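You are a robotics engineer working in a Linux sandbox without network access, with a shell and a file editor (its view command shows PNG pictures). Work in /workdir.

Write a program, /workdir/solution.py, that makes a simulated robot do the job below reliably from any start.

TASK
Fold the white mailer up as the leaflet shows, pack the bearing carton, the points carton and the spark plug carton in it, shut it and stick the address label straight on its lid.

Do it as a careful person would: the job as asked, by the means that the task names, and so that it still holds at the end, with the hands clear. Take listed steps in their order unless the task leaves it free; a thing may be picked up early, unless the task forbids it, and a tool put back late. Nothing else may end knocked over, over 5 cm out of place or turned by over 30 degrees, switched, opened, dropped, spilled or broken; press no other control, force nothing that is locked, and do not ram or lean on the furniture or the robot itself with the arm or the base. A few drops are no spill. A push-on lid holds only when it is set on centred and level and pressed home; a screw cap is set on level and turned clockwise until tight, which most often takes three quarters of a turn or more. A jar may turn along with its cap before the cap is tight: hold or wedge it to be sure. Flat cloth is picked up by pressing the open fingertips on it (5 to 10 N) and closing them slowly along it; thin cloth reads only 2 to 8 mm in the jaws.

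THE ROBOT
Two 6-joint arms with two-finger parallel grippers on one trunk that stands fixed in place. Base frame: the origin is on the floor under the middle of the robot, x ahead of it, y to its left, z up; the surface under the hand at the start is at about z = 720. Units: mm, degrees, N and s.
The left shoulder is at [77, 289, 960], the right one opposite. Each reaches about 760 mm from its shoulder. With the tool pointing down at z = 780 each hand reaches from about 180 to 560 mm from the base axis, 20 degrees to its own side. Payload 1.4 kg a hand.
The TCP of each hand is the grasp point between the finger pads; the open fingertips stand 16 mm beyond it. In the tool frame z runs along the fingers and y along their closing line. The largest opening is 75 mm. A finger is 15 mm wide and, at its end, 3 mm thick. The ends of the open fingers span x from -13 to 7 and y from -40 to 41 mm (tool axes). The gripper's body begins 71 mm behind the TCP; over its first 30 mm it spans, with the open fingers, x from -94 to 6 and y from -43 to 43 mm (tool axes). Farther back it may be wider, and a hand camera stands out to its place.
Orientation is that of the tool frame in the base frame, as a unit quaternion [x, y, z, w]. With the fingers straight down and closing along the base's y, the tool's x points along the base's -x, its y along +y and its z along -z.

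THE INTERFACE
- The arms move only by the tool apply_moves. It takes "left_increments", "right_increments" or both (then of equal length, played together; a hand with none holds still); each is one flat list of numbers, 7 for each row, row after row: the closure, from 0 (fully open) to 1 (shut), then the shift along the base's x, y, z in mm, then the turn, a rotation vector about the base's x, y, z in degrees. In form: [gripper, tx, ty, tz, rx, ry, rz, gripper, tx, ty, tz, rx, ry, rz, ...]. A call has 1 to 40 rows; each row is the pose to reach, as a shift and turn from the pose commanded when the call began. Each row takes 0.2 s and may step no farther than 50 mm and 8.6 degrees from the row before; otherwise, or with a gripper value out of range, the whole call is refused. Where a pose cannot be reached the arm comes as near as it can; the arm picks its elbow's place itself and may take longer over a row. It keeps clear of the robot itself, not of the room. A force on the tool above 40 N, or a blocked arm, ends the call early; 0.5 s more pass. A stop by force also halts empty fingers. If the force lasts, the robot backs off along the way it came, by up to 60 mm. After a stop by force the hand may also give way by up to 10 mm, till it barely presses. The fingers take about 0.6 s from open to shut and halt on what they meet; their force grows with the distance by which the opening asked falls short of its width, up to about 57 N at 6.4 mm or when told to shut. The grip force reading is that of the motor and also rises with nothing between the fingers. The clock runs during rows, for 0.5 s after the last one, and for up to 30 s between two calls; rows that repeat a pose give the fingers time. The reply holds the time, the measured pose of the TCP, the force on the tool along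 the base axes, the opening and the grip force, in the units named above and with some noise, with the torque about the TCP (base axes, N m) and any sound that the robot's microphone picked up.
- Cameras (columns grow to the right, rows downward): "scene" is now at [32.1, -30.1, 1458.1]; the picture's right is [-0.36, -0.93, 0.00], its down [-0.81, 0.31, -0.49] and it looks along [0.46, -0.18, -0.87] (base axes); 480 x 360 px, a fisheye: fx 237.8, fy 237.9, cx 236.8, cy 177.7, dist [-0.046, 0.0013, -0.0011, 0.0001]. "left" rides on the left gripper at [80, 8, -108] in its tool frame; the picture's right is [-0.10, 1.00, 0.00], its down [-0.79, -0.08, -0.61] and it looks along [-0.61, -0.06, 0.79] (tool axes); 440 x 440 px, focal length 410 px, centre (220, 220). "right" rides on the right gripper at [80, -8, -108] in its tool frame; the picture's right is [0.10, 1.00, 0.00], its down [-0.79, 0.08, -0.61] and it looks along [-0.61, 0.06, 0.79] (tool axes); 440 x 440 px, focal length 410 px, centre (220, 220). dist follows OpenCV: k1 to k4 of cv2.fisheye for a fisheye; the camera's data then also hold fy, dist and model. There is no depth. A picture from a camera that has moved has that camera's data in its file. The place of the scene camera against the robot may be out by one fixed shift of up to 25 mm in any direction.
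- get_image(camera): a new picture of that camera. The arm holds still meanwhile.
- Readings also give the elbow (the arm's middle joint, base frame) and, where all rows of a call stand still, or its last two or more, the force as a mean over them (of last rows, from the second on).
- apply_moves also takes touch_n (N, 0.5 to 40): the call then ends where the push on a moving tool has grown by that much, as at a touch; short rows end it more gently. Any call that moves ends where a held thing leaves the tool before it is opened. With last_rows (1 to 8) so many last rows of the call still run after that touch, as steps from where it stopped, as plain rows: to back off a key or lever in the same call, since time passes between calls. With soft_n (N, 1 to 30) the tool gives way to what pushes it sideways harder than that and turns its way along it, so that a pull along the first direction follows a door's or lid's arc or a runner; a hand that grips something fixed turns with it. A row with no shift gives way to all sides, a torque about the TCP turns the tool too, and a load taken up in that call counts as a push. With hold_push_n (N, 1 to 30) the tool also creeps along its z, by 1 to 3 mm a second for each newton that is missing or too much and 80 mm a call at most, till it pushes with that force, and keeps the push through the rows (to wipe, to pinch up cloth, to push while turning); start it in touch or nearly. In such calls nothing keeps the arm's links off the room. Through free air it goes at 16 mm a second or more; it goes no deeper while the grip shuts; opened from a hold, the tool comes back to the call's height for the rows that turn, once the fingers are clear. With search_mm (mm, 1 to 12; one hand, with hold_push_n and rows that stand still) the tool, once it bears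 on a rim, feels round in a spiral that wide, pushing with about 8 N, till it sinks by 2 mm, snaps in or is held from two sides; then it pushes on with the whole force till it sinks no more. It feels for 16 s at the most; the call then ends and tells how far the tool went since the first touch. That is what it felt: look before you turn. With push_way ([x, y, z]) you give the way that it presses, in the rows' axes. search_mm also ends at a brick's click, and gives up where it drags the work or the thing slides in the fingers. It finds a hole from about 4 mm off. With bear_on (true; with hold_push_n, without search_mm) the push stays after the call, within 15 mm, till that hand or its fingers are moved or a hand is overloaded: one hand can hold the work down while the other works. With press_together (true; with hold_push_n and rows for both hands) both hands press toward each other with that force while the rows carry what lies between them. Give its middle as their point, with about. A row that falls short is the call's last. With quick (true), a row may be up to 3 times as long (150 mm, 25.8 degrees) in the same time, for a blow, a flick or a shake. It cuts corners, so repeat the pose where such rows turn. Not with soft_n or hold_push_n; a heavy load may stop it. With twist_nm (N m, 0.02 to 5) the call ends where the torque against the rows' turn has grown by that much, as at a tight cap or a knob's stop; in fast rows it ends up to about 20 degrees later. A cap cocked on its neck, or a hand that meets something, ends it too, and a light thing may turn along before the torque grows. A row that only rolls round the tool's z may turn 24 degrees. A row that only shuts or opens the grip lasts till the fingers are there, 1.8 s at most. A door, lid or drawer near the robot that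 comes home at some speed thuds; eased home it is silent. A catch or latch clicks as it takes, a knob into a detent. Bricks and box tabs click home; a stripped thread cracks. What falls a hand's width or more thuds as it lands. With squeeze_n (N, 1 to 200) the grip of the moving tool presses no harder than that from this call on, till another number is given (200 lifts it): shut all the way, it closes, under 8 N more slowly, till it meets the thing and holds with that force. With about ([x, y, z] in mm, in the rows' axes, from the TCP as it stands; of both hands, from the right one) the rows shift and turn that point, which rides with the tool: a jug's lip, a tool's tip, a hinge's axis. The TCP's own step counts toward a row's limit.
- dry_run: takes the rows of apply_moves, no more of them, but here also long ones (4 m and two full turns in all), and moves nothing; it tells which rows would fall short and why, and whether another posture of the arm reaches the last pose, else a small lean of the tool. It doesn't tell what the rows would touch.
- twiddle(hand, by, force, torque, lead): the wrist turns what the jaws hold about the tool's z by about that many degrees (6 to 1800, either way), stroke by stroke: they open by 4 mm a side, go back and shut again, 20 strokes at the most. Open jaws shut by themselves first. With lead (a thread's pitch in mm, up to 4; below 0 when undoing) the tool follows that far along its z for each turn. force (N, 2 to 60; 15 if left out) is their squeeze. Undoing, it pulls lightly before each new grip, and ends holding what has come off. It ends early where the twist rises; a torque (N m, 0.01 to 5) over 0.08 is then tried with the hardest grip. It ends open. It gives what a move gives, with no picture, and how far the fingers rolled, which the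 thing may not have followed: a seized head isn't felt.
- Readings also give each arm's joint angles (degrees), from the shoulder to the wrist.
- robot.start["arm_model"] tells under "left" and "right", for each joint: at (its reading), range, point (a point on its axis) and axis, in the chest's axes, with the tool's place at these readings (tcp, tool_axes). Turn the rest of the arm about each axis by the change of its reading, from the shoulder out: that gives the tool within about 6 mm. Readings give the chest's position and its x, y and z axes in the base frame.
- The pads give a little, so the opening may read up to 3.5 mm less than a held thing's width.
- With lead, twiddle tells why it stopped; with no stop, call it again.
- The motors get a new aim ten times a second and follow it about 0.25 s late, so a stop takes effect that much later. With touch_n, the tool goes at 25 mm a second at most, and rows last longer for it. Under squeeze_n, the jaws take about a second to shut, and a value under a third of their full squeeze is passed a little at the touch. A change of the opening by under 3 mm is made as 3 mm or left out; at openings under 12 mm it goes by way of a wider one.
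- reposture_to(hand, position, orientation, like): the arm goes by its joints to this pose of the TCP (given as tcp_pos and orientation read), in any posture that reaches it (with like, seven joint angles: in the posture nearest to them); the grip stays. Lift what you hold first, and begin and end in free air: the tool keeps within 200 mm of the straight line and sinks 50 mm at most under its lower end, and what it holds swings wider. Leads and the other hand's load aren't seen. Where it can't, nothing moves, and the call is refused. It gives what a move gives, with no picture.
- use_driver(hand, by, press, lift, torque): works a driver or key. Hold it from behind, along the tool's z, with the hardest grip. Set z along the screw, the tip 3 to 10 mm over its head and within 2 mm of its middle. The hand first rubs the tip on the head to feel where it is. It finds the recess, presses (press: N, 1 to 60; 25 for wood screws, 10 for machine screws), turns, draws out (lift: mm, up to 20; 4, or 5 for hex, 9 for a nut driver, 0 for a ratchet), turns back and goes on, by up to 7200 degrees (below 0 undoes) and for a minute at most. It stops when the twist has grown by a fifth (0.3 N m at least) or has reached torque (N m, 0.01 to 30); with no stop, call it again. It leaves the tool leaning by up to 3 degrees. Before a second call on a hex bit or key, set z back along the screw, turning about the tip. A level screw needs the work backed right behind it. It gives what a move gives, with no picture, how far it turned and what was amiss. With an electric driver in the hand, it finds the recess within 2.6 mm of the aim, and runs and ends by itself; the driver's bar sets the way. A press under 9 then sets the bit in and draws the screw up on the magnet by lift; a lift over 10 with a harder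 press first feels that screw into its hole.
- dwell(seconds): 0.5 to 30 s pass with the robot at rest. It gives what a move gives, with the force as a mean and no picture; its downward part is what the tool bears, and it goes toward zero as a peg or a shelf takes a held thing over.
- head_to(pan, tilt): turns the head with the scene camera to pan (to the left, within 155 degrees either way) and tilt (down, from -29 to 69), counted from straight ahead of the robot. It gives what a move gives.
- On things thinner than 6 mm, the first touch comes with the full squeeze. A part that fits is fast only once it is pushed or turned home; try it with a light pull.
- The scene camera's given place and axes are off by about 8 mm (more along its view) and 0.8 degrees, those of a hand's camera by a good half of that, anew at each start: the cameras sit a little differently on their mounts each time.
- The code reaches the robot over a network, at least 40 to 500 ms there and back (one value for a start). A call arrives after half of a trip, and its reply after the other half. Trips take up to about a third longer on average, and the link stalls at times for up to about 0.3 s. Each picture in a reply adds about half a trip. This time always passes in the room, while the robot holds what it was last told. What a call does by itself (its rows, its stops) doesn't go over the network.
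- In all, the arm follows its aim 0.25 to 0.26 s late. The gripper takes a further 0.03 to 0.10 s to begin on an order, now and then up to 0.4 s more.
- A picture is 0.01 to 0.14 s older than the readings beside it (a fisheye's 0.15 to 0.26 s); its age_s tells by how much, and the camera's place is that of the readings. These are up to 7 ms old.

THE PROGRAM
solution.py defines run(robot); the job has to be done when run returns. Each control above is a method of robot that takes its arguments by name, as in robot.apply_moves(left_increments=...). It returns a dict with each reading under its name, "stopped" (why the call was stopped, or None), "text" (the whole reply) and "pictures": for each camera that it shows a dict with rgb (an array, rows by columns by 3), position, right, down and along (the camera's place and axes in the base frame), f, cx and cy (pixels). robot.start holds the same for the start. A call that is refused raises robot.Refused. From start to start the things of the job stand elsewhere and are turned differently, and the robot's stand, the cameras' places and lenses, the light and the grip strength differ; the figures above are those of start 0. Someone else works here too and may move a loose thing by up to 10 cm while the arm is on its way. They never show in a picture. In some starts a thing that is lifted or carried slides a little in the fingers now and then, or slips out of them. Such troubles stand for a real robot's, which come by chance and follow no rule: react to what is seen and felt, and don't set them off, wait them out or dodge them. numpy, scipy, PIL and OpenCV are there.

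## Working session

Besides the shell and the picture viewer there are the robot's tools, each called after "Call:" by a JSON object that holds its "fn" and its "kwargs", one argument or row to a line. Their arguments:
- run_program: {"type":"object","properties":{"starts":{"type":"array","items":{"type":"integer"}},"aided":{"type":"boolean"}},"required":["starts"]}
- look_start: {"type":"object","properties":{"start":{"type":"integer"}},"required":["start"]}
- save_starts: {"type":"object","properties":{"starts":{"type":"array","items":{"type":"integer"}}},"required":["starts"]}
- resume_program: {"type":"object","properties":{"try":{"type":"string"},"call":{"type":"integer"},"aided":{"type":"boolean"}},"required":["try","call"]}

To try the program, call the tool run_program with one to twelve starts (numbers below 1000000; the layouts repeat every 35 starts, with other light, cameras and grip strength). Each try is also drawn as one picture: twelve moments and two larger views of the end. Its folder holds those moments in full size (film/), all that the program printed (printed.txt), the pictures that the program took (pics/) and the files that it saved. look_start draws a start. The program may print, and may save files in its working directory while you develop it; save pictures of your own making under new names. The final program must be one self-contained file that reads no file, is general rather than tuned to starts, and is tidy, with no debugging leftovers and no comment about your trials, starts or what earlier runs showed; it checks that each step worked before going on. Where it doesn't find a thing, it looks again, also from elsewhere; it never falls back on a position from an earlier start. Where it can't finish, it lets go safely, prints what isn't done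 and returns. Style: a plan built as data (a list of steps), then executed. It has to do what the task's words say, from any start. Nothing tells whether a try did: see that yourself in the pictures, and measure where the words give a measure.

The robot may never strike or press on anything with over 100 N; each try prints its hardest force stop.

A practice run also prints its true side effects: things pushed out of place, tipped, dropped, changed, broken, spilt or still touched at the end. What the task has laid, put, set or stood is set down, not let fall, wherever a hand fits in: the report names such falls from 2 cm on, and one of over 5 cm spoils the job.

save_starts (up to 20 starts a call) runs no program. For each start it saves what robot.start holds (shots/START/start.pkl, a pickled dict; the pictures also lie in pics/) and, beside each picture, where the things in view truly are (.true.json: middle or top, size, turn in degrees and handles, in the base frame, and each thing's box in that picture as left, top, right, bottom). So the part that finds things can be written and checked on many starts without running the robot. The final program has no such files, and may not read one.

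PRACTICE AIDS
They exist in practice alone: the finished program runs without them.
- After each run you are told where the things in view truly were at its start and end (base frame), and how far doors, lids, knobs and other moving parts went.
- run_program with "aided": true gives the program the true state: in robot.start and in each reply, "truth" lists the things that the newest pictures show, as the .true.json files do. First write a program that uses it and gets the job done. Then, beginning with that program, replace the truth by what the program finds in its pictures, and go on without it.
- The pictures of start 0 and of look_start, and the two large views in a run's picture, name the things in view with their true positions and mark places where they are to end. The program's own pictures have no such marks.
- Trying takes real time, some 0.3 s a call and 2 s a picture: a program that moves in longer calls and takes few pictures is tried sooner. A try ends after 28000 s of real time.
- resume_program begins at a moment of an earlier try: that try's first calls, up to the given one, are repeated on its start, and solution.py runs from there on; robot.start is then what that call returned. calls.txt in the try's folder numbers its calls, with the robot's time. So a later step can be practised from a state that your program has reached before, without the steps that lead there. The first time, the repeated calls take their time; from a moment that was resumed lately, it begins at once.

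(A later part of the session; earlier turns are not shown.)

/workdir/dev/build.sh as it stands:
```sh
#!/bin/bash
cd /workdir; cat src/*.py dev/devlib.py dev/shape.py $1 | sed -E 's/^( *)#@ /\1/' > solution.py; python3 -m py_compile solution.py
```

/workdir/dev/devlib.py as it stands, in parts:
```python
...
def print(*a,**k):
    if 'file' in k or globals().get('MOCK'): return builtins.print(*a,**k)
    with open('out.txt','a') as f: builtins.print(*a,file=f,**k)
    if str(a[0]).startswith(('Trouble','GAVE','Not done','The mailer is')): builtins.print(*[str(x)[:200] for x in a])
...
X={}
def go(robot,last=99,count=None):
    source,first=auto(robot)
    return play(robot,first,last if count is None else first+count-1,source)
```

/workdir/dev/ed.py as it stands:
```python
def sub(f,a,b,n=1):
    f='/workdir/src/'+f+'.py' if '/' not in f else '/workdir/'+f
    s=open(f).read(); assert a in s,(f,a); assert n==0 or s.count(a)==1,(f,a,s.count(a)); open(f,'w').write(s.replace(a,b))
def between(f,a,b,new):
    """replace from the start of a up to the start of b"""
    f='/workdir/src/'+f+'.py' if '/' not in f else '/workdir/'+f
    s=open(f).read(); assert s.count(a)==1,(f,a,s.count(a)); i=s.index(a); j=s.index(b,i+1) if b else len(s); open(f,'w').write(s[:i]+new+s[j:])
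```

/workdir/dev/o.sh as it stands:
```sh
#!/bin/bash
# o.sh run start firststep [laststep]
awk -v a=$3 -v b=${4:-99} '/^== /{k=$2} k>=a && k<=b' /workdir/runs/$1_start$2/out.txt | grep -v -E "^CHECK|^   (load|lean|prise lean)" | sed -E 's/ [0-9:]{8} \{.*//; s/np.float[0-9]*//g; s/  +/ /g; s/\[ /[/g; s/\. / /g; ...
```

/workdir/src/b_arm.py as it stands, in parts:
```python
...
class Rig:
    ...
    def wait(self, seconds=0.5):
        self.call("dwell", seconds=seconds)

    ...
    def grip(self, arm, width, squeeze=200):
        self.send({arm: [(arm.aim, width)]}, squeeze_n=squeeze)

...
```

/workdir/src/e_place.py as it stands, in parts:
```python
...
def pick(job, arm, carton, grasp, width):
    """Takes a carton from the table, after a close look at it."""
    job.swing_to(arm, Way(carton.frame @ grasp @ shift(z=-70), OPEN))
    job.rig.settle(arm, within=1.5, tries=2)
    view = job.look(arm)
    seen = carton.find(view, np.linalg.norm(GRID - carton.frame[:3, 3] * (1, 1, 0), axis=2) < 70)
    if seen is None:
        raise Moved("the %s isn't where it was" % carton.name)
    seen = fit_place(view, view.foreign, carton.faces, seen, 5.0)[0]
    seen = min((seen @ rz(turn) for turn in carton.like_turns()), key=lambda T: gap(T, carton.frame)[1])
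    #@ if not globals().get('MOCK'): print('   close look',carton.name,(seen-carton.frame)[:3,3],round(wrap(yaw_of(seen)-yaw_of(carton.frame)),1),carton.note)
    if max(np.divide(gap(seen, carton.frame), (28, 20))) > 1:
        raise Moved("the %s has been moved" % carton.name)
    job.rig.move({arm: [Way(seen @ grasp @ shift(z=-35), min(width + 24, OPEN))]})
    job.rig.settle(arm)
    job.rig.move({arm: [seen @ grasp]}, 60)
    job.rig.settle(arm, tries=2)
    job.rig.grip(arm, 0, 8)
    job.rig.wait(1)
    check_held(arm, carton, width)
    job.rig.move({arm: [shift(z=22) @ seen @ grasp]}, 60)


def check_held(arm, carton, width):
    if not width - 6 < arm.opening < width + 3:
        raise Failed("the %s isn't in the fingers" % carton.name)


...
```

View /workdir/v/a.png

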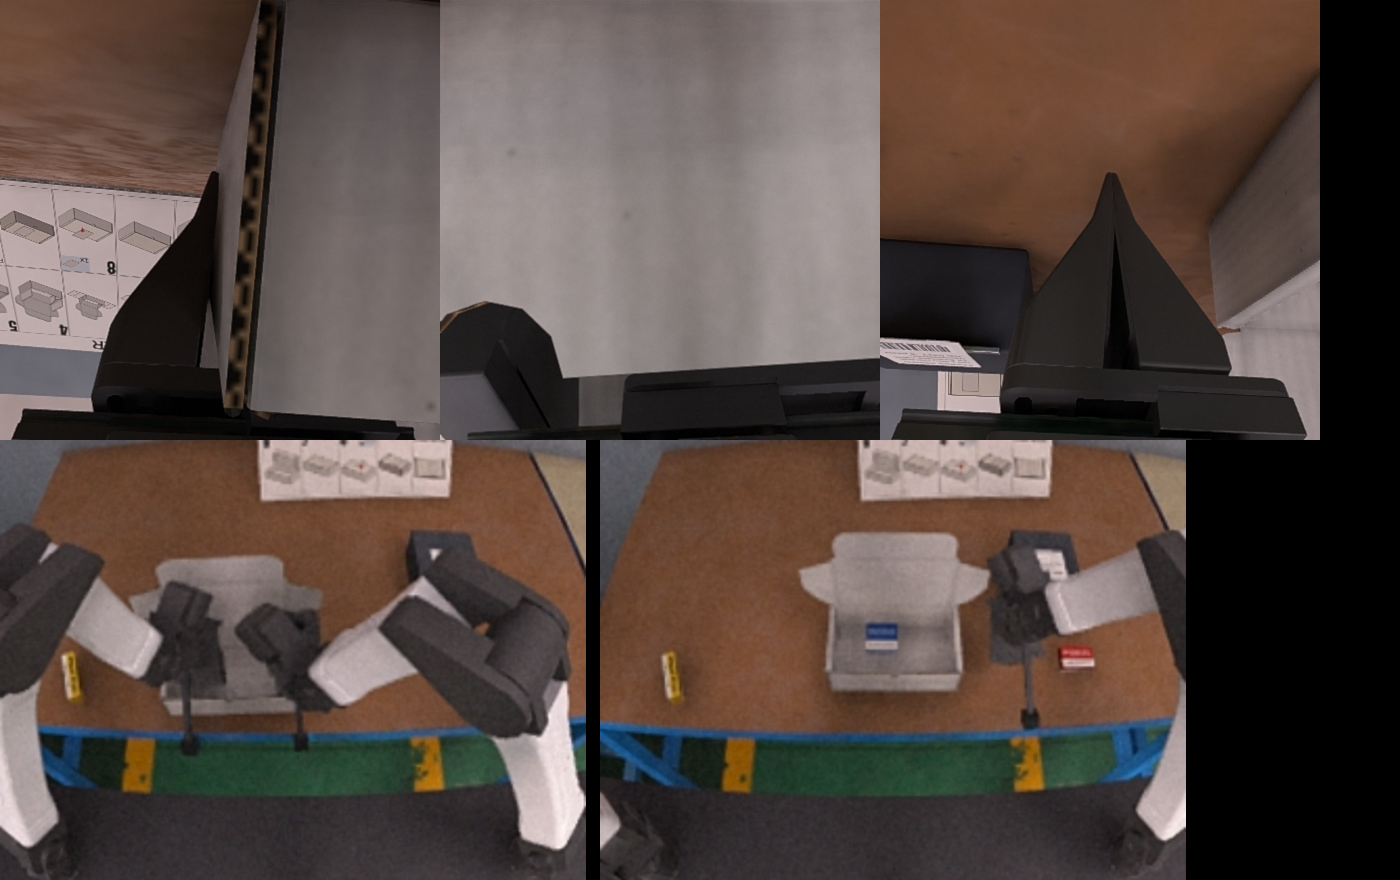

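```bash
cd /workdir; grep -n "" runs/091_start21/log.txt | grep -A3 -i "squeeze_n\|left the tool" | cut -c1-260 | tail -30; wc runs/091_start21/log.txt; tail -14 runs/091_start21/log.txt | cut -c1-250
```

```text
  194  3686 34438 runs/091_start21/log.txt
1 -49.27853825715246 9.7496060376656 101.99065249787276 70.10771109165408 91.07292208782408 -3.5138425640232196 -49.4 9.8 102.7 69.5 91.5 -3.5 -0.54 -0.36 -0.14 -0.03 0.0 -0.01
-1 -4.893152514750824 22.326845277679176 130.51079912384157 5.734684593292219 85.85900706176827 -5.21475345657546 -4.8 23.5 129.8 5.6 86.4 -4.2 0.9 0.21 -0.87 -0.03 -0.04 -0.01
1 -49.27853825715246 9.7496060376656 101.99065249787276 70.10771109165408 91.07292208782408 -3.5138425640232196 -49.4 9.8 102.7 69.5 91.5 -3.5 -0.51 -1.02 0.0 0.0 0.0 0.0
-1 -4.417152514750823 22.326845277679176 129.03839956192078 4.714684593292219 85.85900706176827 -5.45863018486319 -4.5 23.5 129.1 5.6 86.4 -4.6 -0.03 -0.24 -0.94 0.0 -0.01 -0.03
1 -49.27853825715246 9.7496060376656 101.99065249787276 70.10771109165408 91.07292208782408 -3.5138425640232196 -49.4 9.8 102.7 69.5 91.5 -3.5 -0.51 -0.33 -0.02 -0.01 -0.04 0.03
-1 -4.232917448953475 32.76472308909823 126.19286707668464 -0.7650924068163136 86.60738401918535 -3.6940177121271054 -4.5 31.8 126.7 0.6 86.6 -3.9 -1.51 -0.2 0.97 0.01 0.01 0.0
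1 -49.27853825715246 9.7496060376656 101.99065249787276 70.10771109165408 91.07292208782408 -3.5138425640232196 -49.4 9.8 102.7 69.5 91.5 -3.5 -0.41 -0.67 -0.32 -0.03 -0.02 0.02
-1 -4.232917448953475 32.76472308909823 127.45086707668464 -1.530184813632627 85.91657452003112 -4.841017712127106 -4.4 31.8 126.8 -0.8 86.5 -4.1 0.2 -0.3 0.98 0.03 0.02 -0.01
1 -49.27853825715246 9.7496060376656 101.99065249787276 70.10771109165408 91.07292208782408 -3.5138425640232196 -49.4 9.8 102.7 69.5 91.5 -3.5 -0.35 -0.48 0.2 -0.03 0.0 0.04
-1 -4.232917448953475 32.76472308909823 127.45086707668464 0.34490759318368647 85.91657452003112 -5.0550354242542115 -4.5 31.8 127.0 -0.1 86.4 -4.5 -0.9 -0.53 2.82 0.02 -0.03 -0.03
1 -49.27853825715246 9.7496060376656 101.99065249787276 70.10771109165408 91.07292208782408 -3.5138425640232196 -49.3 9.8 102.6 69.5 91.4 -3.5 -0.18 -0.05 -0.59 0.01 0.03 0.01
-1 20.382938260664623 28.929405471496963 123.68134504954641 8.284385141226903 97.06799979040748 19.367251813926217 20.1 27.9 124.3 7.8 96.1 18.7 -1.57 -0.93 0.7 0.07 -0.01 0.03
1 -49.27853825715246 9.7496060376656 101.99065249787276 70.10771109165408 91.07292208782408 -3.5138425640232196 -49.3 9.8 102.6 69.5 91.3 -3.5 -0.14 0.1 -0.56 0.05 0.01 0.0
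-1 20.382938260664623 28.929405471496963 123.68134504954641 8.284385141226903 97.06799979040748 19.367251813926217 20.1 27.9 124.3 7.8 96.1 18.7 -1.53 -0.73 0.53 -0.01 -0.02 0.04
```

```bash
cd /workdir; sed -n '/^class Carton/,/^def [a-z_]*label/p' src/c_see.py; sed -n '/^def reach_of/,/^def pick/p' src/e_place.py; cat src/k_plan.py
```

```text
class Carton:
    """One of the things to pack: its size, the test of its colour, its place in the mailer, and how it is held for that."""

    def __init__(self, name, size, colour, slot, dip, ahead):
        self.name, self.size, self.colour, self.slot = name, size, colour, slot
        self.frame = None           # its x runs along the faces that are gripped for packing
        self.packing_grasp = self.grasp(dip, ahead)

    def grasp(self, dip, ahead, turn=0, roll=180):
        """The fingertips' pose in the carton's frame, a share of its length ahead of its middle, and its width there."""
        length, width = np.roll(self.size[:2], turn // 90)
        return rz(turn) @ shift(ahead * length, 0, self.size[2] / 2 - 1) @ heading(0, dip, roll), width

    def like_turns(self):
        """The turns that leave the carton's shape as it is."""
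        return range(0, 360, 90 if self.size[0] == self.size[1] else 180)

    def faces(self, frame):
        return cuboid(frame, self.size)

    def coloured(self, view, where):
        """How much of this carton's colour shows at its best place among some cells of the map, and that place."""
        colour = self.colour(view) * view.free * (view.light > 0.2)
        return peak(blur(view.plan(colour, self.size[2]), 2.5) * where)

    def find(self, view, where):
        """The carton's frame on the table, or None."""
        score, place = self.coloured(view, where)
        if score < 0.12:
            return None
        frame = seek(view, [(view.foreign, self.faces)], on_table(*place[:2], 0), 30, range(0, 180, 10), 2.5)
        frame, share = fit_place(view, view.foreign, self.faces, frame)
        #@ self.note=score,share
        return frame if share > 0.5 else None


def is_blue(view):
    return view.blue - view.red > 1.05


def is_red(view):
    return view.red > 0.27


def is_yellow(view):
    return (view.blue < -0.3) & (view.red < 0.15)


def list_cartons():
    return [Carton("bearing carton", (52, 52, 18), is_blue, (-22, 28), 48, -0.1),
            Carton("points carton", (40, 60, 20), is_red, (-22, -26), 65, 0.18),
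            Carton("spark plug carton", (88, 24, 24), is_yellow, (41, 2), 58, 0)]


def find_label(view, where):
def reach_of(job, arm, grasp, width, obstacles):
    """How well a hand can come to a grasp: the least of its room to its limits and to the things round it."""
    room = arm.room(grasp, grasp @ shift(z=-70), shift(z=40) @ grasp)
    if room < 3:
        return room
    raised = shift(z=14) @ grasp
    return min(room, *(job.clearance(arm, arm.exact(T)[0], min(width + 24, OPEN), obstacles) for T in (raised, raised @ shift(z=-60))))


def packing_hand(job, carton, frame, obstacles):
    """The hand, and the carton's frame among its like turns, that serve best for packing it; and how well."""
    arm = job.left if frame[1, 3] > 0 else job.right
    grasp, width = carton.packing_grasp
    reach, turn = max((reach_of(job, arm, frame @ rz(turn) @ grasp, width, obstacles), turn) for turn in carton.like_turns())
    return arm, frame @ rz(turn), reach


def pick(job, arm, carton, grasp, width):
# ---------------------------------------------------------------- the plan

class Step:
    """One step of the job: what to do, and how to tell that it worked.

    bends gives, for each crease that the step moves, its usual angle afterwards, and the least and most allowed.
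    """

    def __init__(self, title, action, *arguments, bends=None, check=None, at=None, tries=3):
        self.title, self.action, self.arguments = title, action, arguments
        self.bends, self.check, self.at, self.tries = bends or {}, check, at, tries

    def do(self, job):
        if self.at:
            bring(job, self.at)
        self.action(job, *self.arguments)
        job.angles.update({name: usual for name, (usual, *_) in self.bends.items()})
        if self.at or self.bends:
            job.locate(*self.bends)
        for name, (_, *limits) in self.bends.items():
            if limits and not limits[0] <= job.angles[name] <= limits[1]:
                raise Failed("the %s stands at %.0f degrees" % (name, job.angles[name]))
        if self.check and not self.check(job, *self.arguments):
            raise Failed("it isn't seen to be done")


def look_round(job):
    job.rig.call("head_to", **HEAD)
    job.frame = job.sight_blank()[0]
    job.map_table()


def learn_errors(job, count):
    job.calibrate(count)
    job.map_table()


def side_steps(arm, station):
    side = arm.name
    return [Step("fold the %s ears in" % side, fold_ears, arm, at=station,
                 bends={side + " front ear": (92, 40, 120), side + " back ear": (92, 40, 120),
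                        "front": (90, 74, 110), "back": (90, 74, 110)}),
            Step("roll the %s wall over" % side, fold_side, arm, at=station,
                 bends={side + " outer": (90, 80, 100), side + " top": (80,), side + " inner": (100, 60, 160)})]


def make_plan(job):
    left, right = job.arms
    return [
        Step("find the things", look_round),
        Step("check the arms and cameras", learn_errors, 9),
        Step("lay the mailer ready", learn_errors, 7, at=FLAT),
        Step("lift the right wall's edge", prise_side, right, at=FLAT),
        Step("lift the left wall's edge", prise_side, left, at=FLAT),
        Step("lift the front wall's edge", prise_front, left, at=FLAT),
        Step("fold the front wall up", fold_front, left,
             bends={"left front ear": (-30,), "right front ear": (-30,), "front": (84, 68, 110)}),
        Step("lift the left wing's edge", prise_wing, left),
        Step("fold the back wall up", fold_back, left,
             bends={"left wing": (5,), "left back ear": (-20,), "right back ear": (-20,), "back": (85, 68, 110), "lid": (0,)}),
        *side_steps(left, LEFT_SIDE),
        *side_steps(right, RIGHT_SIDE),
        *[Step("pack the " + carton.name, pack, carton, at=SHUTTING, check=is_packed, tries=5) for carton in job.cartons],
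        Step("fold the left wing in", fold_wing, left, at=SHUTTING, bends={"left wing": (103, 85, 160)}),
        Step("fold the right wing in", fold_wing, right, at=SHUTTING, bends={"right wing": (103, 85, 160)}),
        Step("fold the tuck in", fold_tuck, right, bends={"lid": (-5,), "tuck": (58, 35, 110)}),
        Step("shut the lid", shut_lid, right, bends={"lid": (90, 82, 100), "tuck": (90, 70, 160)}),
        Step("stick the label on", stick_label, right, check=label_is_on)]


def carry_out(job, step):
    for job.setbacks in range(step.tries):
        try:
            step.do(job)
            return True
        except (Failed, job.rig.robot.Refused) as trouble:
            print("Trouble as I tried to %s: %s." % (step.title, trouble))
            #@ if STRICT and not isinstance(trouble,Moved) and 'slipped' not in str(trouble): return False
            job.let_go()
    return False


def run(robot):
    job = Job(robot)
    plan = make_plan(job)
    for number, step in enumerate(plan):
        if not carry_out(job, step):
            print("Not done: " + "; ".join(step.title for step in plan[number:]) + ".")
            return
    job.park()
    print("The mailer is folded, packed, shut and labelled.")
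```

```bash
cd /workdir; grep -n "def read" -A14 src/b_arm.py; grep -n "finger_force" src/*.py dev/devlib.py; cat src/g_lid.py src/h_label.py
```

```text
85:    def read(self, reply):
86-        if self.name + "_joint angles" in reply:
87-            self.q = np.delete(np.array(reply[self.name + "_joint angles"], float), 2)
88-            self.opening = reply[self.name + "_opening"]
89-            self.grip_force = reply[self.name + "_finger_force"]
90-            self.force = np.array(reply.get(self.name + "_mean force", reply[self.name + "_force"]), float)
91-
92-    def bent(self, q, errors):
93-        """How far the links stand from the readings q."""
94-        T, points, axes = chain(self.side, q)
95-        weights = ((8.0, apply(T, [-35, 0, -120]), 6), (10.0, (points[2] + points[3]) / 2, 3), (5.0, points[3], 3))
96-        load = sum((np.arange(6) < reach) * (axes * np.cross(at - points, -newtons * UP)).sum(1)
97-                   for newtons, at, reach in weights) / 1000
98-        return errors[ZERO] + errors[SAG] * load + errors[GEAR] * (q - [30, 25, 90, 50, 90, 0]) / 60
99-
src/b_arm.py:89:            self.grip_force = reply[self.name + "_finger_force"]
# ---------------------------------------------------------------- the lid

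TRAY = {**STANDING, **{side + part: angle for side in ("left ", "right ") for part, angle in (
    ("front ear", 90), ("back ear", 90), ("outer", 90), ("top", 80), ("inner", 100))}}


def hold_side(job, arm):
    """Holds the mailer by its side wall."""
    jaws = lambda height=0: shift(-99.5, -26, 44 + height) @ heading(90, 45, 180)
    job.swing(arm, Way(jaws(70), 40))
    job.confirm()
    job.move(arm, jaws(70), jaws())
    job.rig.settle(arm)
    job.rig.grip(arm, 0)
    job.move(arm, Way(push=(0, 0, -12)))
    job.confirm()

    def release():
        job.move(arm, SLACK)
        job.rig.grip(arm, 40)
        job.move(arm, jaws(70))
    return release


def at_flap(panel, lid, angle, point, slant, camera, tilt=0):
    """Jaws either side of a flap's plane, at a point of its crease's frame; they point at the crease, but for slant."""
    return crease(panel, {**TRAY, "lid": lid}) @ ry(-angle) @ shift(*point) @ ry(-tilt) @ tool(
        (0, 0, 0), (-cos(slant), sin(slant), 0), (camera * sin(slant), camera * cos(slant), 0))


def turn_flap(job, arm, panel, along, slant, moment, lids):
    """Turns the tuck or a wing in between the fingers, while the lid goes through the given angles."""
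    def turned(a, share):
        lid = np.interp(a, (0, 105), lids)
        tip, hinge = at_flap(panel, lid, a, (26, along, 0), slant, 1), crease(panel, {**TRAY, "lid": lid})
        force = 0 * UP if "wing" in panel else rotate(rx(lid), BACK) * (moment + 4 * (lids[0] - lid)) / 120
        torque = -hinge[:3, 1] * moment - np.cross(tip[:3, 3] - apply(hinge, (0, along, 0)), force)
        return Way(tip, 0, share * np.r_[force, torque])

    #@ nm=panel.replace('left',arm.name); K=('lid','tuck','Llidwing','Rlidwing','fW','bW'); base={**job.assume}; job.assume=base; TOUCH.add(nm)
    start = at_flap(panel, 0, lids[0], (26, along, 0), slant, 1)
    job.swing(arm, Way(start @ shift(z=-80), 50))
    job.move(arm, start)
    job.rig.settle(arm)
    job.move(arm, Way(turned(0, 0).tip, 20), speed=60)
    job.rig.grip(arm, 0)
    #@ brief(job,'pinched',arm,arm.name,*K); job.assume=lambda s:{**base,nm:105*s,'lid':np.interp(s,(0,1),lids)}
    job.follow(arm, *[turned(a, min(1, a / 30)) for a in steps(0, 105, 10)], most=3)
    job.rig.wait(8)
    #@ brief(job,'turned',arm,'scene',*K); job.assume=lambda s:{**base,nm:105-40*s,'lid':np.interp(105-40*s,(0,105),lids)}
    job.move(arm, *[turned(a, (a - 65) / 40) for a in steps(105, 65, 10)])
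    #@ job.assume=job.assume(1)
    job.rig.grip(arm, 24)
    job.draw_back(arm, 70)
    #@ brief(job,'let go',arm,'',*K)


def flatten_flap(job, arm, panel, along, slant, camera, force, lids, tilt):
    """Squeezes a flap that has been turned in flat against the lid, so that it keeps more than a right angle."""
    def astride(x, width=44):
        lid = np.interp(x, (0, 50), lids[::-1])
        inward = -crease(panel, {**TRAY, "lid": lid})[:3, 0]
        return Way(at_flap(panel, lid, 0, (x, along, width / 2 - 5), slant, camera, tilt * (width - 14) / 30), width,
                   inward * force * np.interp(x, (-25, 0, 25, 35), (0.7, 1, 0.3, 0)))

    #@ nm=panel.replace('left',arm.name); K=('lid','tuck','Llidwing','Rlidwing','fW','bW'); base={**job.assume}; job.assume=base; TOUCH.add(nm)
    job.swing(arm, Way(astride(50).tip @ shift(z=-35), 44))
    job.move(arm, astride(50))
    job.rig.settle(arm)
    #@ brief(job,'before',arm,arm.name,*K); job.assume=lambda s:{**base,nm:65+60*s*s,'lid':np.interp(s,(0,.67),lids)}
    job.follow(arm, *map(astride, steps(50, -25, 7)), most=6)
    #@ brief(job,'astride',arm,arm.name,*K); job.assume=None
    job.move(arm, astride(-25, 14), speed=30)
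    job.rig.grip(arm, 0)
    job.move(arm, SLACK)
    job.rig.wait(10)
    #@ brief(job,'flat',arm,arm.name,*K)
    job.move(arm, Way(astride(-20, 50).tip, 50), at_flap(panel, lids[1], 0, (50, along, 20), slant, camera, tilt), speed=50)
    #@ job.assume={**base,nm:103,'lid':lids[1]/2}; brief(job,'flap done',arm,'scene',*K)


def fold_wing(job, arm):
    #@ job.assume={**job.angles}; TOUCH.update([a+b for a in ('left ','right ') for b in ('outer','inner','top','front ear')])
    release = hold_side(job, job.other(arm))
    turn_flap(job, arm, "left wing", -205, 33, 160, (0, 0))
    job.angles[arm.name + " wing"] = 65
    flatten_flap(job, arm, "left wing", -190, 35, -1, 4.5, (0, 0), 0)
    job.angles[arm.name + " wing"] = 103
    job.stand_off(arm)
    release()
    job.stand_off(job.other(arm))


def fold_tuck(job, arm):
    #@ job.assume={**job.angles}
    release = hold_side(job, job.other(arm))
    turn_flap(job, arm, "tuck", 65, -14, 280, (15, -28))
    job.angles["tuck"] = 58
    job.stand_off(arm)
    release()
    job.stand_off(job.other(arm))


def shut_lid(job, arm):
    """Brings the lid down with one finger on it, while the other keeps the tuck turned in."""
    def jaws(lid, point, tilt, slant, width, finger):
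        T = at_flap("tuck", lid, 0, point, slant, 1, tilt)
        return T @ shift(0, -finger * np.sign(T[:3, 1] @ rotate(rx(lid), -BACK)) * width / 2, 0)

    def push(lid, along, onto):
        return rotate(crease("tuck", {**TRAY, "lid": lid}), (-along, 0, onto))

    def tucking(tuck):
        lid, tilt, slant, width, along, onto = between(tuck, (
            (58, -5, 12, -48, 58, 0, 0), (62, 5, 5, -46, 58, 1.5, 0.4), (70, 13, 0, -42, 58, 3, 0.2), (82, 15, -10, -38, 58, 4.3, 0),
            (95, 14, -18, -35, 54, 5.5, -0.3), (113, 14, -26, -35, 48, 6.3, -0.8)))
        point = apply(ry(-tuck), (40, 20, -1.4))
        return Way(jaws(lid, point, tilt, slant, width, 1), width, push(lid, along, onto))

    def astride(lid, width):
        along, onto = between(lid, ((14, 6, 1), (25, 4.5, 2.4), (45, 2.5, 2.7), (70, 1.2, 3)))
        return Way(jaws(lid, (-0.86 * width, 20, -1.4), -26, -35, width, -1), 0, push(lid, along, onto))

    def pressing(lid, depth):
        return Way(jaws(lid, (-depth, 20, -1.4), np.interp(lid, (70, 76, 90), (-26, -40, -57)), -35, 66, -1), 66, push(lid, 0.5, 4))

    #@ K=('lid','tuck','Llidwing','Rlidwing','fW','bW'); base={**TRAY,'tuck':58,'left wing':104,'right wing':104}; job.assume={**base,'lid':-5}; TOUCH.update(['lid','front','tuck'])
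    job.swing(arm, Way(shift(-50, 0, 25) @ tucking(58).tip, 58))
    job.confirm()
    job.move(arm, shift(z=14) @ tucking(58).tip)
    job.rig.settle(arm)
    #@ brief(job,'before',arm,arm.name,*K)
    for tuck in (58, 60, 62, 66, *steps(66, 113, 6), 113):
        #@ job.assume={**base,'lid':np.interp(tuck,(58,62,70),(-5,5,14)),'tuck':tuck}
        job.follow(arm, tucking(tuck), most=3)
        #@ brief(job,'t%d'%tuck,arm,arm.name*int(tuck in(62,113)),*K)
    job.rig.grip(arm, 0, 11)
    job.rig.wait()
    width = arm.opening if not globals().get('MOCK') else 40
    #@ brief(job,'squeezed',arm,arm.name,*K)
    for lid in steps(14, 70, 5):
        #@ job.assume={**base,'lid':lid,'tuck':114}
        job.follow(arm, astride(lid, width), most=3)
        if gap(arm.tip, arm.wanted)[0] > 25:
            raise Failed('the lid jams')
        #@ brief(job,'a%d'%lid,arm,arm.name*int(lid>60),*K)
    job.move(arm, Way(jaws(70, (-0.86 * width, 20, -1.4), -26, -35, width, -1), width), speed=40, squeeze_n=200)
    for lid in (72, *steps(72, 90, 5)):
        #@ job.assume={**base,'lid':lid,'tuck':np.interp(lid,(70,90),(104,90))}
        job.follow(arm, pressing(lid, 0.86 * width), most=3)
        #@ brief(job,'p%d'%lid,arm,arm.name*int(lid<73),*K)
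    for force in (6, 9):
        job.move(arm, Way(push=(0, 0, -force)))
        #@ brief(job,'press',arm,'',*K)
    job.rig.wait(10)
    #@ brief(job,'home',arm,'',*K)
    job.move(arm, SLACK, shift(z=80) @ pressing(90, 0.86 * width).tip, speed=40)
    job.angles.update(lid=90, tuck=90)
    job.stand_off(arm)


# ---------------------------------------------------------------- the label

PINCHED = 14.0                  # the length of the label's free end that is taken between the fingers
LID = 61.5                      # the height of the shut lid
PEEL = ((3, 12, 4), (8, 25, 10), (16, 38, 15), (20, 52, 15), (15, 70, 15), (0, 90, 10))      # ahead, up, more dip
LABEL_PLACE = (17, 0)


def at_label(dip, slant):
    """Jaws over and under a strip that runs along x and dips; they point along it, but for slant."""
    return ry(dip) @ tool((0, 0, 0), (cos(slant), sin(slant), 0), (0, -1, 0))


def laying(job, slant, angle, height=0):
    """The pose at which the label's far end lies on the lid and the rest of it rises at an angle."""
    free = LABEL[0] - PINCHED - 4
    far_end = job.frame @ shift(LABEL_PLACE[0], LABEL_PLACE[1] + LABEL[0] / 2, LID) @ rz(90)
    return far_end @ shift(-free * cos(angle), 0, free * sin(angle) + height) @ at_label(28, slant)


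def peel_label(job, arm):
    """Takes the label by its free end and peels it off the feeder. Gives the slant of the fingers on it."""
    def path(label, dip, slant):
        pose = lambda x, z, more=0: label @ shift(PINCHED - LABEL[0] / 2 + x, 0, z) @ at_label(dip + more, slant)
        return [pose(-42, 30), pose(-22, 3), pose(0, 0)] + [pose(*step) for step in PEEL]

    def merit(dip, slant):
        room = arm.room(*path(job.label, dip, slant), laying(job, slant, 5), laying(job, slant, 38, 30))
        return min(room, 5) - (dip - 30) / 8 - abs(slant - 5) / 20

    job.label = job.find(find_label, "label")
    dip, slant = max(product(range(30, 56, 5), range(-15, 56, 10)), key=lambda choice: merit(*choice))
    job.swing_to(arm, Way(path(job.label, dip, slant)[0], OPEN))
    job.rig.settle(arm)
    view = job.look(arm)
    light = np.minimum(view.light / 2.2, 1)
    seen = max((fit_place(view, light, label_faces, seek(view, [(light, label_faces)], shift(z=z) @ job.label, 14, (-4, 0, 4), 2.0), 6.0)
                for z in (-6, 0, 6)), key=lambda fit: fit[1])
    #@ print('   label',dip,slant,(seen[0]-job.label)[:3,3],round(yaw_of(seen[0])-yaw_of(job.label),1),round(seen[1],2))
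    if seen[1] < 0.6:
        raise Moved("the label isn't where it was")
    _, before, grasp, *peel = path(seen[0], dip, slant)
    job.rig.move({arm: [Way(before, 26)]}, 60)
    job.rig.settle(arm)
    job.rig.move({arm: [grasp]}, 30)
    job.rig.settle(arm)
    #@ brief(job,'at label',arm,arm.name)
    job.rig.grip(arm, 0)
    job.rig.wait(1)
    job.rig.move({arm: peel}, 30)
    #@ brief(job,'peeled',arm,arm.name)
    return slant


def stick_label(job, arm):
    """Lays the label on the lid from its far end on; the other hand presses it down."""
    helper = job.other(arm)
    dab = lambda y, height=0: shift(LABEL_PLACE[0], LABEL_PLACE[1] + y, LID + height) @ heading(-15, 58, 180)
    slant = peel_label(job, arm)
    job.locate()
    job.swing_to(arm, laying(job, slant, 38, 55))
    job.confirm()
    job.rig.move({arm: [laying(job, slant, 38, 55), laying(job, slant, 38, 12)]})
    job.rig.settle(arm, within=0.5)
    #@ brief(job,'above',arm,arm.name)
    for angle in (38, 30, 20, 10, 5):
        job.rig.move({arm: [laying(job, slant, angle)]}, 30)
        job.rig.settle(arm, tries=2)
    job.swing(helper, Way(shift(-135, 10, 25) @ dab(24), 0))
    job.move(helper, dab(24, 20), dab(24, 6))
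    job.rig.settle(helper)
    job.move(helper, dab(24), Way(push=(0, 0, -7)), speed=30)
    #@ brief(job,'pressed',helper,helper.name)
    job.rig.grip(arm, 6)
    away = [shift(*rotate(job.frame, way)) @ laying(job, slant, 5) for way in ((0, -15, 5), (0, -35, 15), (110, -45, 60))]
    job.rig.move({arm: away[:2]}, 20)
    job.rig.move({arm: away[2:]})
    job.stand_off(arm)
    job.move(helper, SLACK, dab(24, 25))
    for y, width in product((36, 18, 0, -18, -36), (0, 40)):
        pose = lambda height: shift(LABEL_PLACE[0], LABEL_PLACE[1] + y, LID + height) @ heading(60, 80, 180)
        job.move(helper, Way(pose(14), width), pose(2), Way(push=-7 * UP), SLACK, pose(14), speed=60)
    job.move(helper, pose(60))
    job.stand_off(helper)


def label_is_on(job, arm):
    """Whether the label's print is seen on the lid, and lies straight."""
    job.swing(arm, Way(shift(-20, -10, LID + 80) @ heading(90, 105, 180), OPEN))
    view = job.look(arm)
    job.stand_off(arm)
    x, y = np.meshgrid(np.arange(-75, 75, 0.5), np.arange(-52, 52, 0.5))
    uv = view.project(apply(job.frame, np.stack([x, y, 0 * x + LID], -1)))
    light = sample(view.light, uv)
    ink = (light < 0.65 * np.median(light)) & (sample(view.free, uv) > 0.99)
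    if ink.sum() < 400:
        return False
    lines = lambda a: np.square(np.histogram(y[ink] * cos(a) - x[ink] * sin(a), np.arange(-90, 90, 0.7))[0]).sum()
    skew = max(np.arange(-45, 45, 0.5), key=lines)
    #@ print('   ink',ink.sum(),skew,x[ink].mean(),y[ink].mean())
    return abs(skew) < 8
```

```bash
cd /workdir/dev && python3 - <<'EOF'
from ed import *
sub('e_place','''    job.rig.grip(arm, 0, 8)
    job.rig.wait(1)
    check_held(arm, carton, width)
''','''    for squeeze in (11, 14, 17):
        #@ squeeze+=X.get('more',0)
        job.rig.grip(arm, 0, squeeze)
        job.rig.wait(1)
        #@ print('   gripped',squeeze,arm.opening,arm.grip_force)
        if arm.grip_force > 8:
            break
    check_held(arm, carton, width)
''')
EOF
cd /workdir; grep -n "^X\b\|^X=\|def popped\|def go" -A6 dev/devlib.py | head -50; cat > dev/x.py <<'EOF'
def run(robot):
    X.update(more=10); go(robot)
EOF
dev/build.sh dev/x.py
```

```text
149:def popped(default=None):
150-    import fcntl
151-    with open('/workdir/dev/queue.txt','r+') as f:
152-        fcntl.flock(f,fcntl.LOCK_EX); L=f.read().splitlines(); f.seek(0); f.truncate(); f.write('\n'.join(L[1:]))
153-    print('PARAMS',L[:1]); return eval(L[0]) if L else default
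154:X={}
155:def go(robot,last=99,count=None):
156-    source,first=auto(robot)
157-    return play(robot,first,last if count is None else first+count-1,source)
```

Call:
{"fn": "resume_program", "kwargs": {
  "try": "091_start21",
  "call": 965,
  "aided": true
}}

```text
start 21: the program ran to its end; ended at 2538 s after 549 calls; force stops 0; side effects: none; picture: runs/092_start21/film.png
truly, at the start (base frame, mm): white mailer middle [426.0, 30.0, 721.0], turned -81.0 degrees; bearing carton middle [583.0, 246.0, 729.0], turned -21.0 degrees; white mailer inside top [429.0, 30.0, 723.0], turned -81.0 degrees; points carton middle [482.0, -301.0, 730.0], turned -98.0 degrees; spark plug carton middle [401.0, 323.0, 732.0], turned 136.0 degrees; address label middle [558.0, -283.0, 795.0], turned -92.0 degrees; white mailer right front ear middle [355.0, -110.0, 721.0], turned to -0.0 degrees (shut 90.0, open 0.0); white mailer right wall top middle [451.0, -136.0, 721.0], turned to 0.0 degrees (shut 90.0, open 0.0); white mailer right outer wall middle [446.0, -103.0, 721.0], turned to 0.0 degrees (shut 90.0, open 0.0); white mailer right inner wall middle [456.0, -169.0, 721.0], turned to 0.0 degrees (shut 90.0, open 0.0); white mailer left front ear middle [316.0, 142.0, 721.0], turned to -0.0 degrees (shut 90.0, open 0.0); white mailer left outer wall middle [405.0, 162.0, 721.0], turned to 0.0 degrees (shut 90.0, open 0.0); white mailer left wall top middle [400.0, 196.0, 721.0], turned to 0.0 degrees (shut 90.0, open 0.0); white mailer front wall middle [335.0, 16.0, 721.0], turned to 0.0 degrees (shut 90.0, open 0.0); white mailer left inner wall middle [395.0, 229.0, 721.0], turned to 0.0 degrees (shut 90.0, open 0.0); white mailer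 right back ear middle [535.0, -82.0, 721.0], turned to 0.0 degrees (shut 90.0, open 0.0)
truly, at the end (base frame, mm): address label middle [439.0, -28.0, 812.0], turned -94.0 degrees; white mailer right wall top middle [411.0, -109.0, 784.0], turned to 72.3 degrees (shut 90.0, open 0.0); label feeder middle [596.0, -285.0, 757.0], turned -92.0 degrees; white mailer tuck flap middle [354.0, -5.0, 841.0], turned to 55.8 degrees (shut 90.0, open 0.0); white mailer lid middle [428.0, -10.0, 817.0], turned to 53.9 degrees (shut 90.0, open 0.0); white mailer front wall middle [356.0, -5.0, 752.0], turned to 90.7 degrees (shut 90.0, open 0.0)
truly, parts that move: white mailer right front ear turns from 90 (shut) to 0 (open) degrees: -0 at the start, -0 to 89.6 on the way, 89.6 at the end; white mailer right wall top turns from 90 (shut) to 0 (open) degrees: 0 at the start, -0.2 to 80.1 on the way, 72.3 at the end; white mailer right outer wall turns from 90 (shut) to 0 (open) degrees: 0 at the start, 0 to 90.7 on the way, 89.8 at the end; white mailer right inner wall turns from 90 (shut) to 0 (open) degrees: 0 at the start, 0 to 128.6 on the way, 106.7 at the end; white mailer left front ear turns from 90 (shut) to 0 (open) degrees: -0 at the start, -0 to 89.8 on the way, 89.6 at the end; white mailer left outer wall turns from 90 (shut) to 0 (open) degrees: 0 at the start, 0 to 90.2 on the way, 89.7 at the end; white mailer left wall top turns from 90 (shut) to 0 (open) degrees: 0 at the start, 0 to 79.3 on the way, 77.3 at the end; white mailer front wall turns from 90 (shut) to 0 (open) degrees: 0 at the start, 0 to 91.3 on the way, 90.7 at the end
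Trouble as I tried to stick the label on: the right hand can't reach [483. -10. 862.].
GAVE UP stick the label on
```

```bash
cd /workdir; W=175 dev/o.sh 092 21 14 20
```

```text
== 14 pack the points carton
[968] at [438 -2] -90.4 share 0.96 err [6.8 1.8 0.6]
 close look points carton [-3.1 3 1 ] -4.1 ((0.49703515), (1.0))
 gripped 21 58.4 17.7
[995] at [438 -2] -90.2 share 0.93 err [6.8 1.9 0.8]
[1013] set r [-18.4 -22.2 4.7] F[1.9 -1.7 2.1] w66 g0 
[1017] at [438 -2] -90.4 share 0.94 err [6.8 1.8 0.6]
== 15 pack the spark plug carton
[1020] at [438 -2] -90.4 share 0.93 err [6.9 1.9 0.6]
 close look spark plug carton [0.6 -1.7 0.2] 3.4 ((0.5250429), (0.5434782608695652))
 gripped 21 23.4 17.7
[1047] at [438 -2] -90.4 share 0.95 err [6.8 2 0.6]
[1065] set l [37.9 -0.7 14.7] F[-0.3 -0 -0 ] w31 g0 
[1069] at [438 -2] -90.4 share 0.95 err [6.9 1.9 0.6]
== 16 fold the left wing in
[1072] at [438 -2] -90.3 share 0.93 err [6.7 1.8 0.7]
[1075] at [438 -2] -90.1 share 0.95 err [6.7 1.5 0.9]
[1088] at [438 -2] -90.2 share 0.96 err [7.1 2.2 0.8]
[1102] pinched l [-117.7 61.6 142.6] F[0.2 0.5 2 ] w2 g60 fW=90 Llidwing=0 lid=0 Rlidwing=1 tuck=0 [430,-4,721] -91
[1116] turned l [-86.9 34.6 141.7] F[-1.4 -1.3 -2.1] w2 g59 bW=90 fW=90 Llidwing=105 lid=0 Rlidwing=1 tuck=0 [429,-3,722] -90
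[1120] let go l [-132.3 -17.7 182.6] F[0.6 1.1 -0.3] w24 g0 bW=90 fW=90 Llidwing=62 lid=0 Rlidwing=1 tuck=0 [429,-3,721] -90
[1132] before l [-141.6 40.6 128.7] F[-0.6 1.3 -1.1] w44 g0 bW=90 fW=90 Llidwing=62 lid=0 Rlidwing=1 tuck=0 [428,-3,721] -90
[1145] astride l [-66.5 44.8 131.2] F[-1.4 1.7 -0.6] w45 g0 fW=90 Llidwing=127 lid=-2 tuck=0 [429,-3,722] -90
[1151] flat l [-67.7 56.3 132.2] F[0.1 -2.4 1.5] w6 g60 fW=90 Llidwing=172 lid=0 Rlidwing=1 tuck=0 [428,-4,721] -90
[1154] flap done l [-116.3 18.4 123.5] F[12.9 -4.3 -0.8] w53 g30 fW=90 Llidwing=102 lid=-4 [412,31,723] -86 tilt 1
 [1155] STOP stopped in row 9 (left hand): the held thing left the tool; the commanded pose is now the measured one
 stop dev ('l', array([0 , -3.3, 1.4, -0.5, 2.1, -1.3]), array([11., 4]), array([-8., 30., 100., 51., 58., 49]))
[1163] at [431 6] -88.8 share 0.95 err [7.4 1.8 0.2] Rin=96/106 Lwing=86/84 LbE=103/90
== 17 fold the right wing in
[1167] at [431 6] -88.7 share 0.94 err [7.3 1.9 0.3]
[1170] at [431 6] -89.0 share 0.98 err [7.3 2.4 -0 ] LbE=103/90
[1183] at [431 6] -89.1 share 0.97 err [7.2 2.2 -0.1] Rin=96/106 LbE=103/90
[1197] pinched r [118 62.1 143.5] F[0.5 0 1.9] w2 g59 fW=90 Llidwing=84 Rlidwing=1 [424,4,721] -89
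[1211] turned r [84 37.2 143.3] F[1.4 -2.3 -0.2] w2 g60 Llidwing=84 lid=1 Rlidwing=105 tuck=0 [424,4,721] -89
[1215] let go r [129.6 -14.3 185.4] F[-0.5 1.3 -0.1] w24 g0 bW=90 fW=90 Llidwing=84 Rlidwing=62 [422,4,721] -90
[1227] before r [141.4 42.3 129.8] F[0.7 2 -0.9] w44 g0 fW=90 Llidwing=84 Rlidwing=62 [422,4,721] -90
[1240] astride r [67.4 45.1 132 ] F[1.8 0.7 -0.9] w44 g0 fW=90 Llidwing=84 lid=-2 Rlidwing=126 [422,4,722] -90
[1246] flat r [67.2 58 135.1] F[-1.1 -2.1 1.6] w6 g12 Llidwing=84 lid=0 Rlidwing=172 tuck=0 [422,4,721] -90
[1249] flap done r [145.8 38.7 129.3] F[-1 -2 0.7] w50 g0 fW=90 Llidwing=84 Rlidwing=104 [422,4,721] -90
[1256] at [429 6] -88.9 share 0.94 err [7.1 2.2 1.1] Rwing=106/103
== 18 fold the tuck in
[1259] at [430 7] -89.2 share 0.94 err [7.5 3.2 0.8] lid=5/-1 LbE=103/90
[1269] at [430 7] -89.6 share 0.96 err [7.7 3.4 0.4] Rin=96/107 b=83/90 lid=8/-1 LbE=103/90
[1283] pinched r [70.6 26.8 201.2] F[-0.5 3.3 0.8] w2 g60 fW=90 Llidwing=84 lid=11 Rlidwing=103 tuck=4 [422,4,721] -90
[1297] turned r [66.1 93.7 178.2] F[1.5 -2.6 1.6] w2 g59 fW=90 Llidwing=84 lid=-14 Rlidwing=103 tuck=98 [427,6,722] -88
[1301] let go r [86 9.7 237.8] F[-0.7 1.4 0.2] w24 g0 bW=89 fW=90 Llidwing=84 Rlidwing=103 tuck=55 [427,7,721] -88
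[1308] at [433 10] -88.2 share 0.93 err [6.1 2.6 0.8] Rin=96/107 lid=7 tuck=54
== 19 shut the lid
[1311] at [434 10] -87.9 share 0.90 err [6.6 2.6 1.1] Rin=96/107 b=83/89 lid=9/-1
[1322] before r [22.2 68.5 228.5] F[0.2 -1.5 -0.3] w58 g0 bW=89 fW=90 Llidwing=84 lid=-1 tuck=55 [427,7,721] -89
[1324] t58 r [21 68.2 208.3] F[0.1 0.5 0.7] w58 g0 bW=90 fW=90 Llidwing=84 lid=2 tuck=58 [427,7,721] -89
[1326] t60 r [23 55.6 202.6] F[-0.6 3 0.8] w58 g0 bW=90 fW=90 Llidwing=84 lid=5 tuck=61 [427,7,721] -89
[1329] t62 r [20.8 43.5 200.6] F[-0.4 2.7 1.4] w58 g0 bW=91 fW=90 Llidwing=84 lid=8 tuck=63 [427,7,721] -89
[1331] t66 r [21.2 34 197.6] F[-0.3 2.7 1.9] w58 g0 bW=91 fW=90 Llidwing=84 lid=8 tuck=72 [427,7,721] -89
[1333] t71 r [22.1 24.2 189.2] F[-0.7 2.2 2.4] w58 g0 bW=91 fW=90 Llidwing=84 lid=11 tuck=81 [427,7,721] -89
[1335] t77 r [22.1 26.5 182 ] F[0.6 -1.6 1.9] w58 g0 bW=91 fW=90 Llidwing=84 lid=11 tuck=88 [427,7,721] -89
[1337] t83 r [21.5 24.5 175.5] F[1.3 -1.7 2.4] w58 g0 bW=91 fW=90 Llidwing=84 lid=13 tuck=93 [427,7,721] -89
[1339] t89 r [22.2 23.5 169.2] F[1 -2.5 2.4] w55 g0 bW=91 fW=90 Llidwing=84 lid=14 tuck=98 [427,7,721] -89
[1341] t95 r [21.9 22.2 162.5] F[1 -2.9 2.6] w55 g0 bW=91 fW=90 Llidwing=84 lid=13 tuck=103 [427,7,721] -89
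[1343] t101 r [19.9 22.2 157.2] F[0.9 -3.3 2.5] w52 g1 bW=91 fW=90 Llidwing=84 lid=9 tuck=109 [427,7,721] -89
[1345] t107 r [20.3 24.7 154.9] F[0.9 -3.4 2.7] w49 g1 bW=91 fW=90 Llidwing=84 lid=9 tuck=113 [427,7,721] -89
[1348] t113 r [19.4 27.3 154.4] F[1.4 -4 3.9] w47 g3 bW=91 fW=90 Llidwing=84 lid=8 Rlidwing=103 tuck=115 [427,7,721] -89
[1351] t113 r [19.6 27 154.4] F[1 -2.5 4.2] w47 g2 bW=91 fW=90 Llidwing=84 lid=8 Rlidwing=103 tuck=115 [427,7,721] -89
[1355] squeezed r [18.8 22.6 153.7] F[1.3 -3.8 4.1] w41 g8 bW=91 fW=90 Llidwing=84 lid=13 Rlidwing=103 tuck=116 [427,7,721] -89
[1357] a18 r [17.7 4.1 145.8] F[-0.3 2.7 5.4] w36 g9 bW=91 fW=90 Llidwing=84 lid=26 Rlidwing=103 tuck=115 [426,7,721] -89
[1359] a23 r [17.4 -5.3 142 ] F[-0.2 1.5 5.3] w31 g11 bW=91 fW=90 Llidwing=86 lid=33 Rlidwing=103 tuck=116 [426,7,721] -89
[1361] a28 r [18.6 -10.7 136.5] F[-0.4 0.3 5.4] w31 g10 bW=91 fW=90 Llidwing=87 lid=38 Rlidwing=103 tuck=116 [426,7,721] -89
[1363] a32 r [19.1 -15.8 131 ] F[-0.3 -0.8 5 ] w31 g9 bW=91 fW=90 Llidwing=88 lid=42 Rlidwing=103 tuck=116 [426,7,721] -89
[1365] a37 r [19.3 -7.1 127.9] F[-0.7 -0.9 3.3] w15 g5 bW=91 fW=90 Llidwing=88 lid=55 Rlidwing=103 tuck=100 [453,8,721] -86
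 [1366] STOP stopped in row 2 (right hand): the held thing left the tool; the commanded pose is now the measured one
 stop dev ('r', array([0.6, -0.7, 1.6, -1.9, 2.6, 0.1]), array([4., 3]), array([32., 26., 107., 19., 65., -57]))
[1369] a42 r [21.1 -12.7 114.2] F[-0.7 0.7 1.5] w0 g42 fW=90 Llidwing=88 lid=65 Rlidwing=103 tuck=69 [462,9,721] -83
[1371] a46 r [21.3 -13.8 113.3] F[-0.6 1.2 1.2] w0 g42 fW=90 Llidwing=88 lid=65 Rlidwing=103 tuck=69 [462,9,721] -83
[1373] a51 r [21.3 -21.3 105.2] F[-0.4 1 0.8] w0 g43 fW=90 Llidwing=88 lid=67 Rlidwing=103 tuck=69 [462,9,721] -83
[1375] a56 r [21.2 -27.5 98.1] F[-0.3 0.7 0.9] w0 g42 fW=90 Llidwing=88 lid=67 Rlidwing=103 tuck=69 [462,9,721] -83
[1378] a60 r [21.2 -29.4 93 ] F[0.6 -1 2.2] w0 g43 bW=91 fW=90 Llidwing=88 lid=68 tuck=69 [462,9,721] -83
[1381] a65 r [21.3 -31.3 85.7] F[0.7 -0.5 1.9] w0 g42 bW=91 fW=90 Llidwing=89 lid=71 tuck=70 [462,9,721] -83
[1384] a70 r [21.3 -33.2 77.4] F[0.5 -0.6 2.4] w0 g42 bW=91 fW=90 Llidwing=89 lid=74 tuck=70 [462,9,721] -83
[1388] p72 r [21 -48.6 66 ] F[0.1 -0.4 1.6] w66 g0 fW=90 Llidwing=89 lid=62 tuck=74 [479,11,721] -81
[1390] p76 r [21.2 -46.1 65.5] F[0.1 -0.8 -0.8] w66 g0 fW=90 Llidwing=89 lid=61 tuck=81 [479,11,721] -81
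[1392] p81 r [21.3 -48.3 56.9] F[0.9 -1.7 2.1] w66 g0 fW=90 Llidwing=89 lid=64 tuck=82 [479,11,721] -81
[1394] p85 r [21.6 -48.3 52.1] F[1 -1.8 1.7] w66 g0 fW=90 Llidwing=89 lid=66 tuck=82 [479,11,721] -81
[1396] p90 r [20 -49 46] F[0.9 -2.1 2.3] w66 g0 fW=90 Llidwing=89 lid=68 tuck=83 [479,11,721] -81
[1398] press r [37 -70.9 17.6] F[0.1 -0.4 2.3] w66 g0 fW=90 lid=43 tuck=69 [479,11,721] -81
[1400] press r [36.8 -70.5 18.1] F[-0.7 0.4 4.8] w66 g0 fW=90 lid=43 tuck=69 [479,11,721] -81
[1402] home r [37.3 -70.7 17.3] F[0.1 -0.5 6.4] w66 g0 fW=90 lid=43 tuck=69 [479,11,721] -81
[1406] at [486 14] -80.8 share 0.90 err [7.2 2.9 0.2] Rin=96/107 lid=93 LbE=103/90 tuck=88/69
== 20 stick the label on
 label 30 5 [-3.8 -1.9 0.4] 0.5 0.96
[1432] at label r [296.6 -2.7 75 ] F[0.2 0.1 1 ] w26 g0 
[1438] peeled r [297.8 -3.8 162.7] F[0.3 2 -0.5] w0 g59 
[1440] at [486 13] -81.0 share 0.89 err [7.3 2.5 0 ] Rin=96/107 lid=94/43 tuck=88/69
[1443] at [489 11] -79.8 share 0.88 err [9.9 -0 1.2] Rin=96/107 lid=94/43 tuck=88/69
[1454] above r [16.4 -11.4 117.8] F[0.8 -1.4 1.6] w0 g59 
[1492] pressed l [21.3 23.1 69.8] F[-0.7 -1.5 10.5] w0 g46 
Trouble as I tried to stick the label on: the right hand can't reach [483 -10 862].
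GAVE UP stick the label on
[1514] failed l [-392 -90.5 190.5] F[0.3 1.7 0.3] w40 r [336.5 -219.8 196 ] F[-0.3 0.4 -0.1] w6 | fW=91 lid=54 RWtop=72 tuck=56
```

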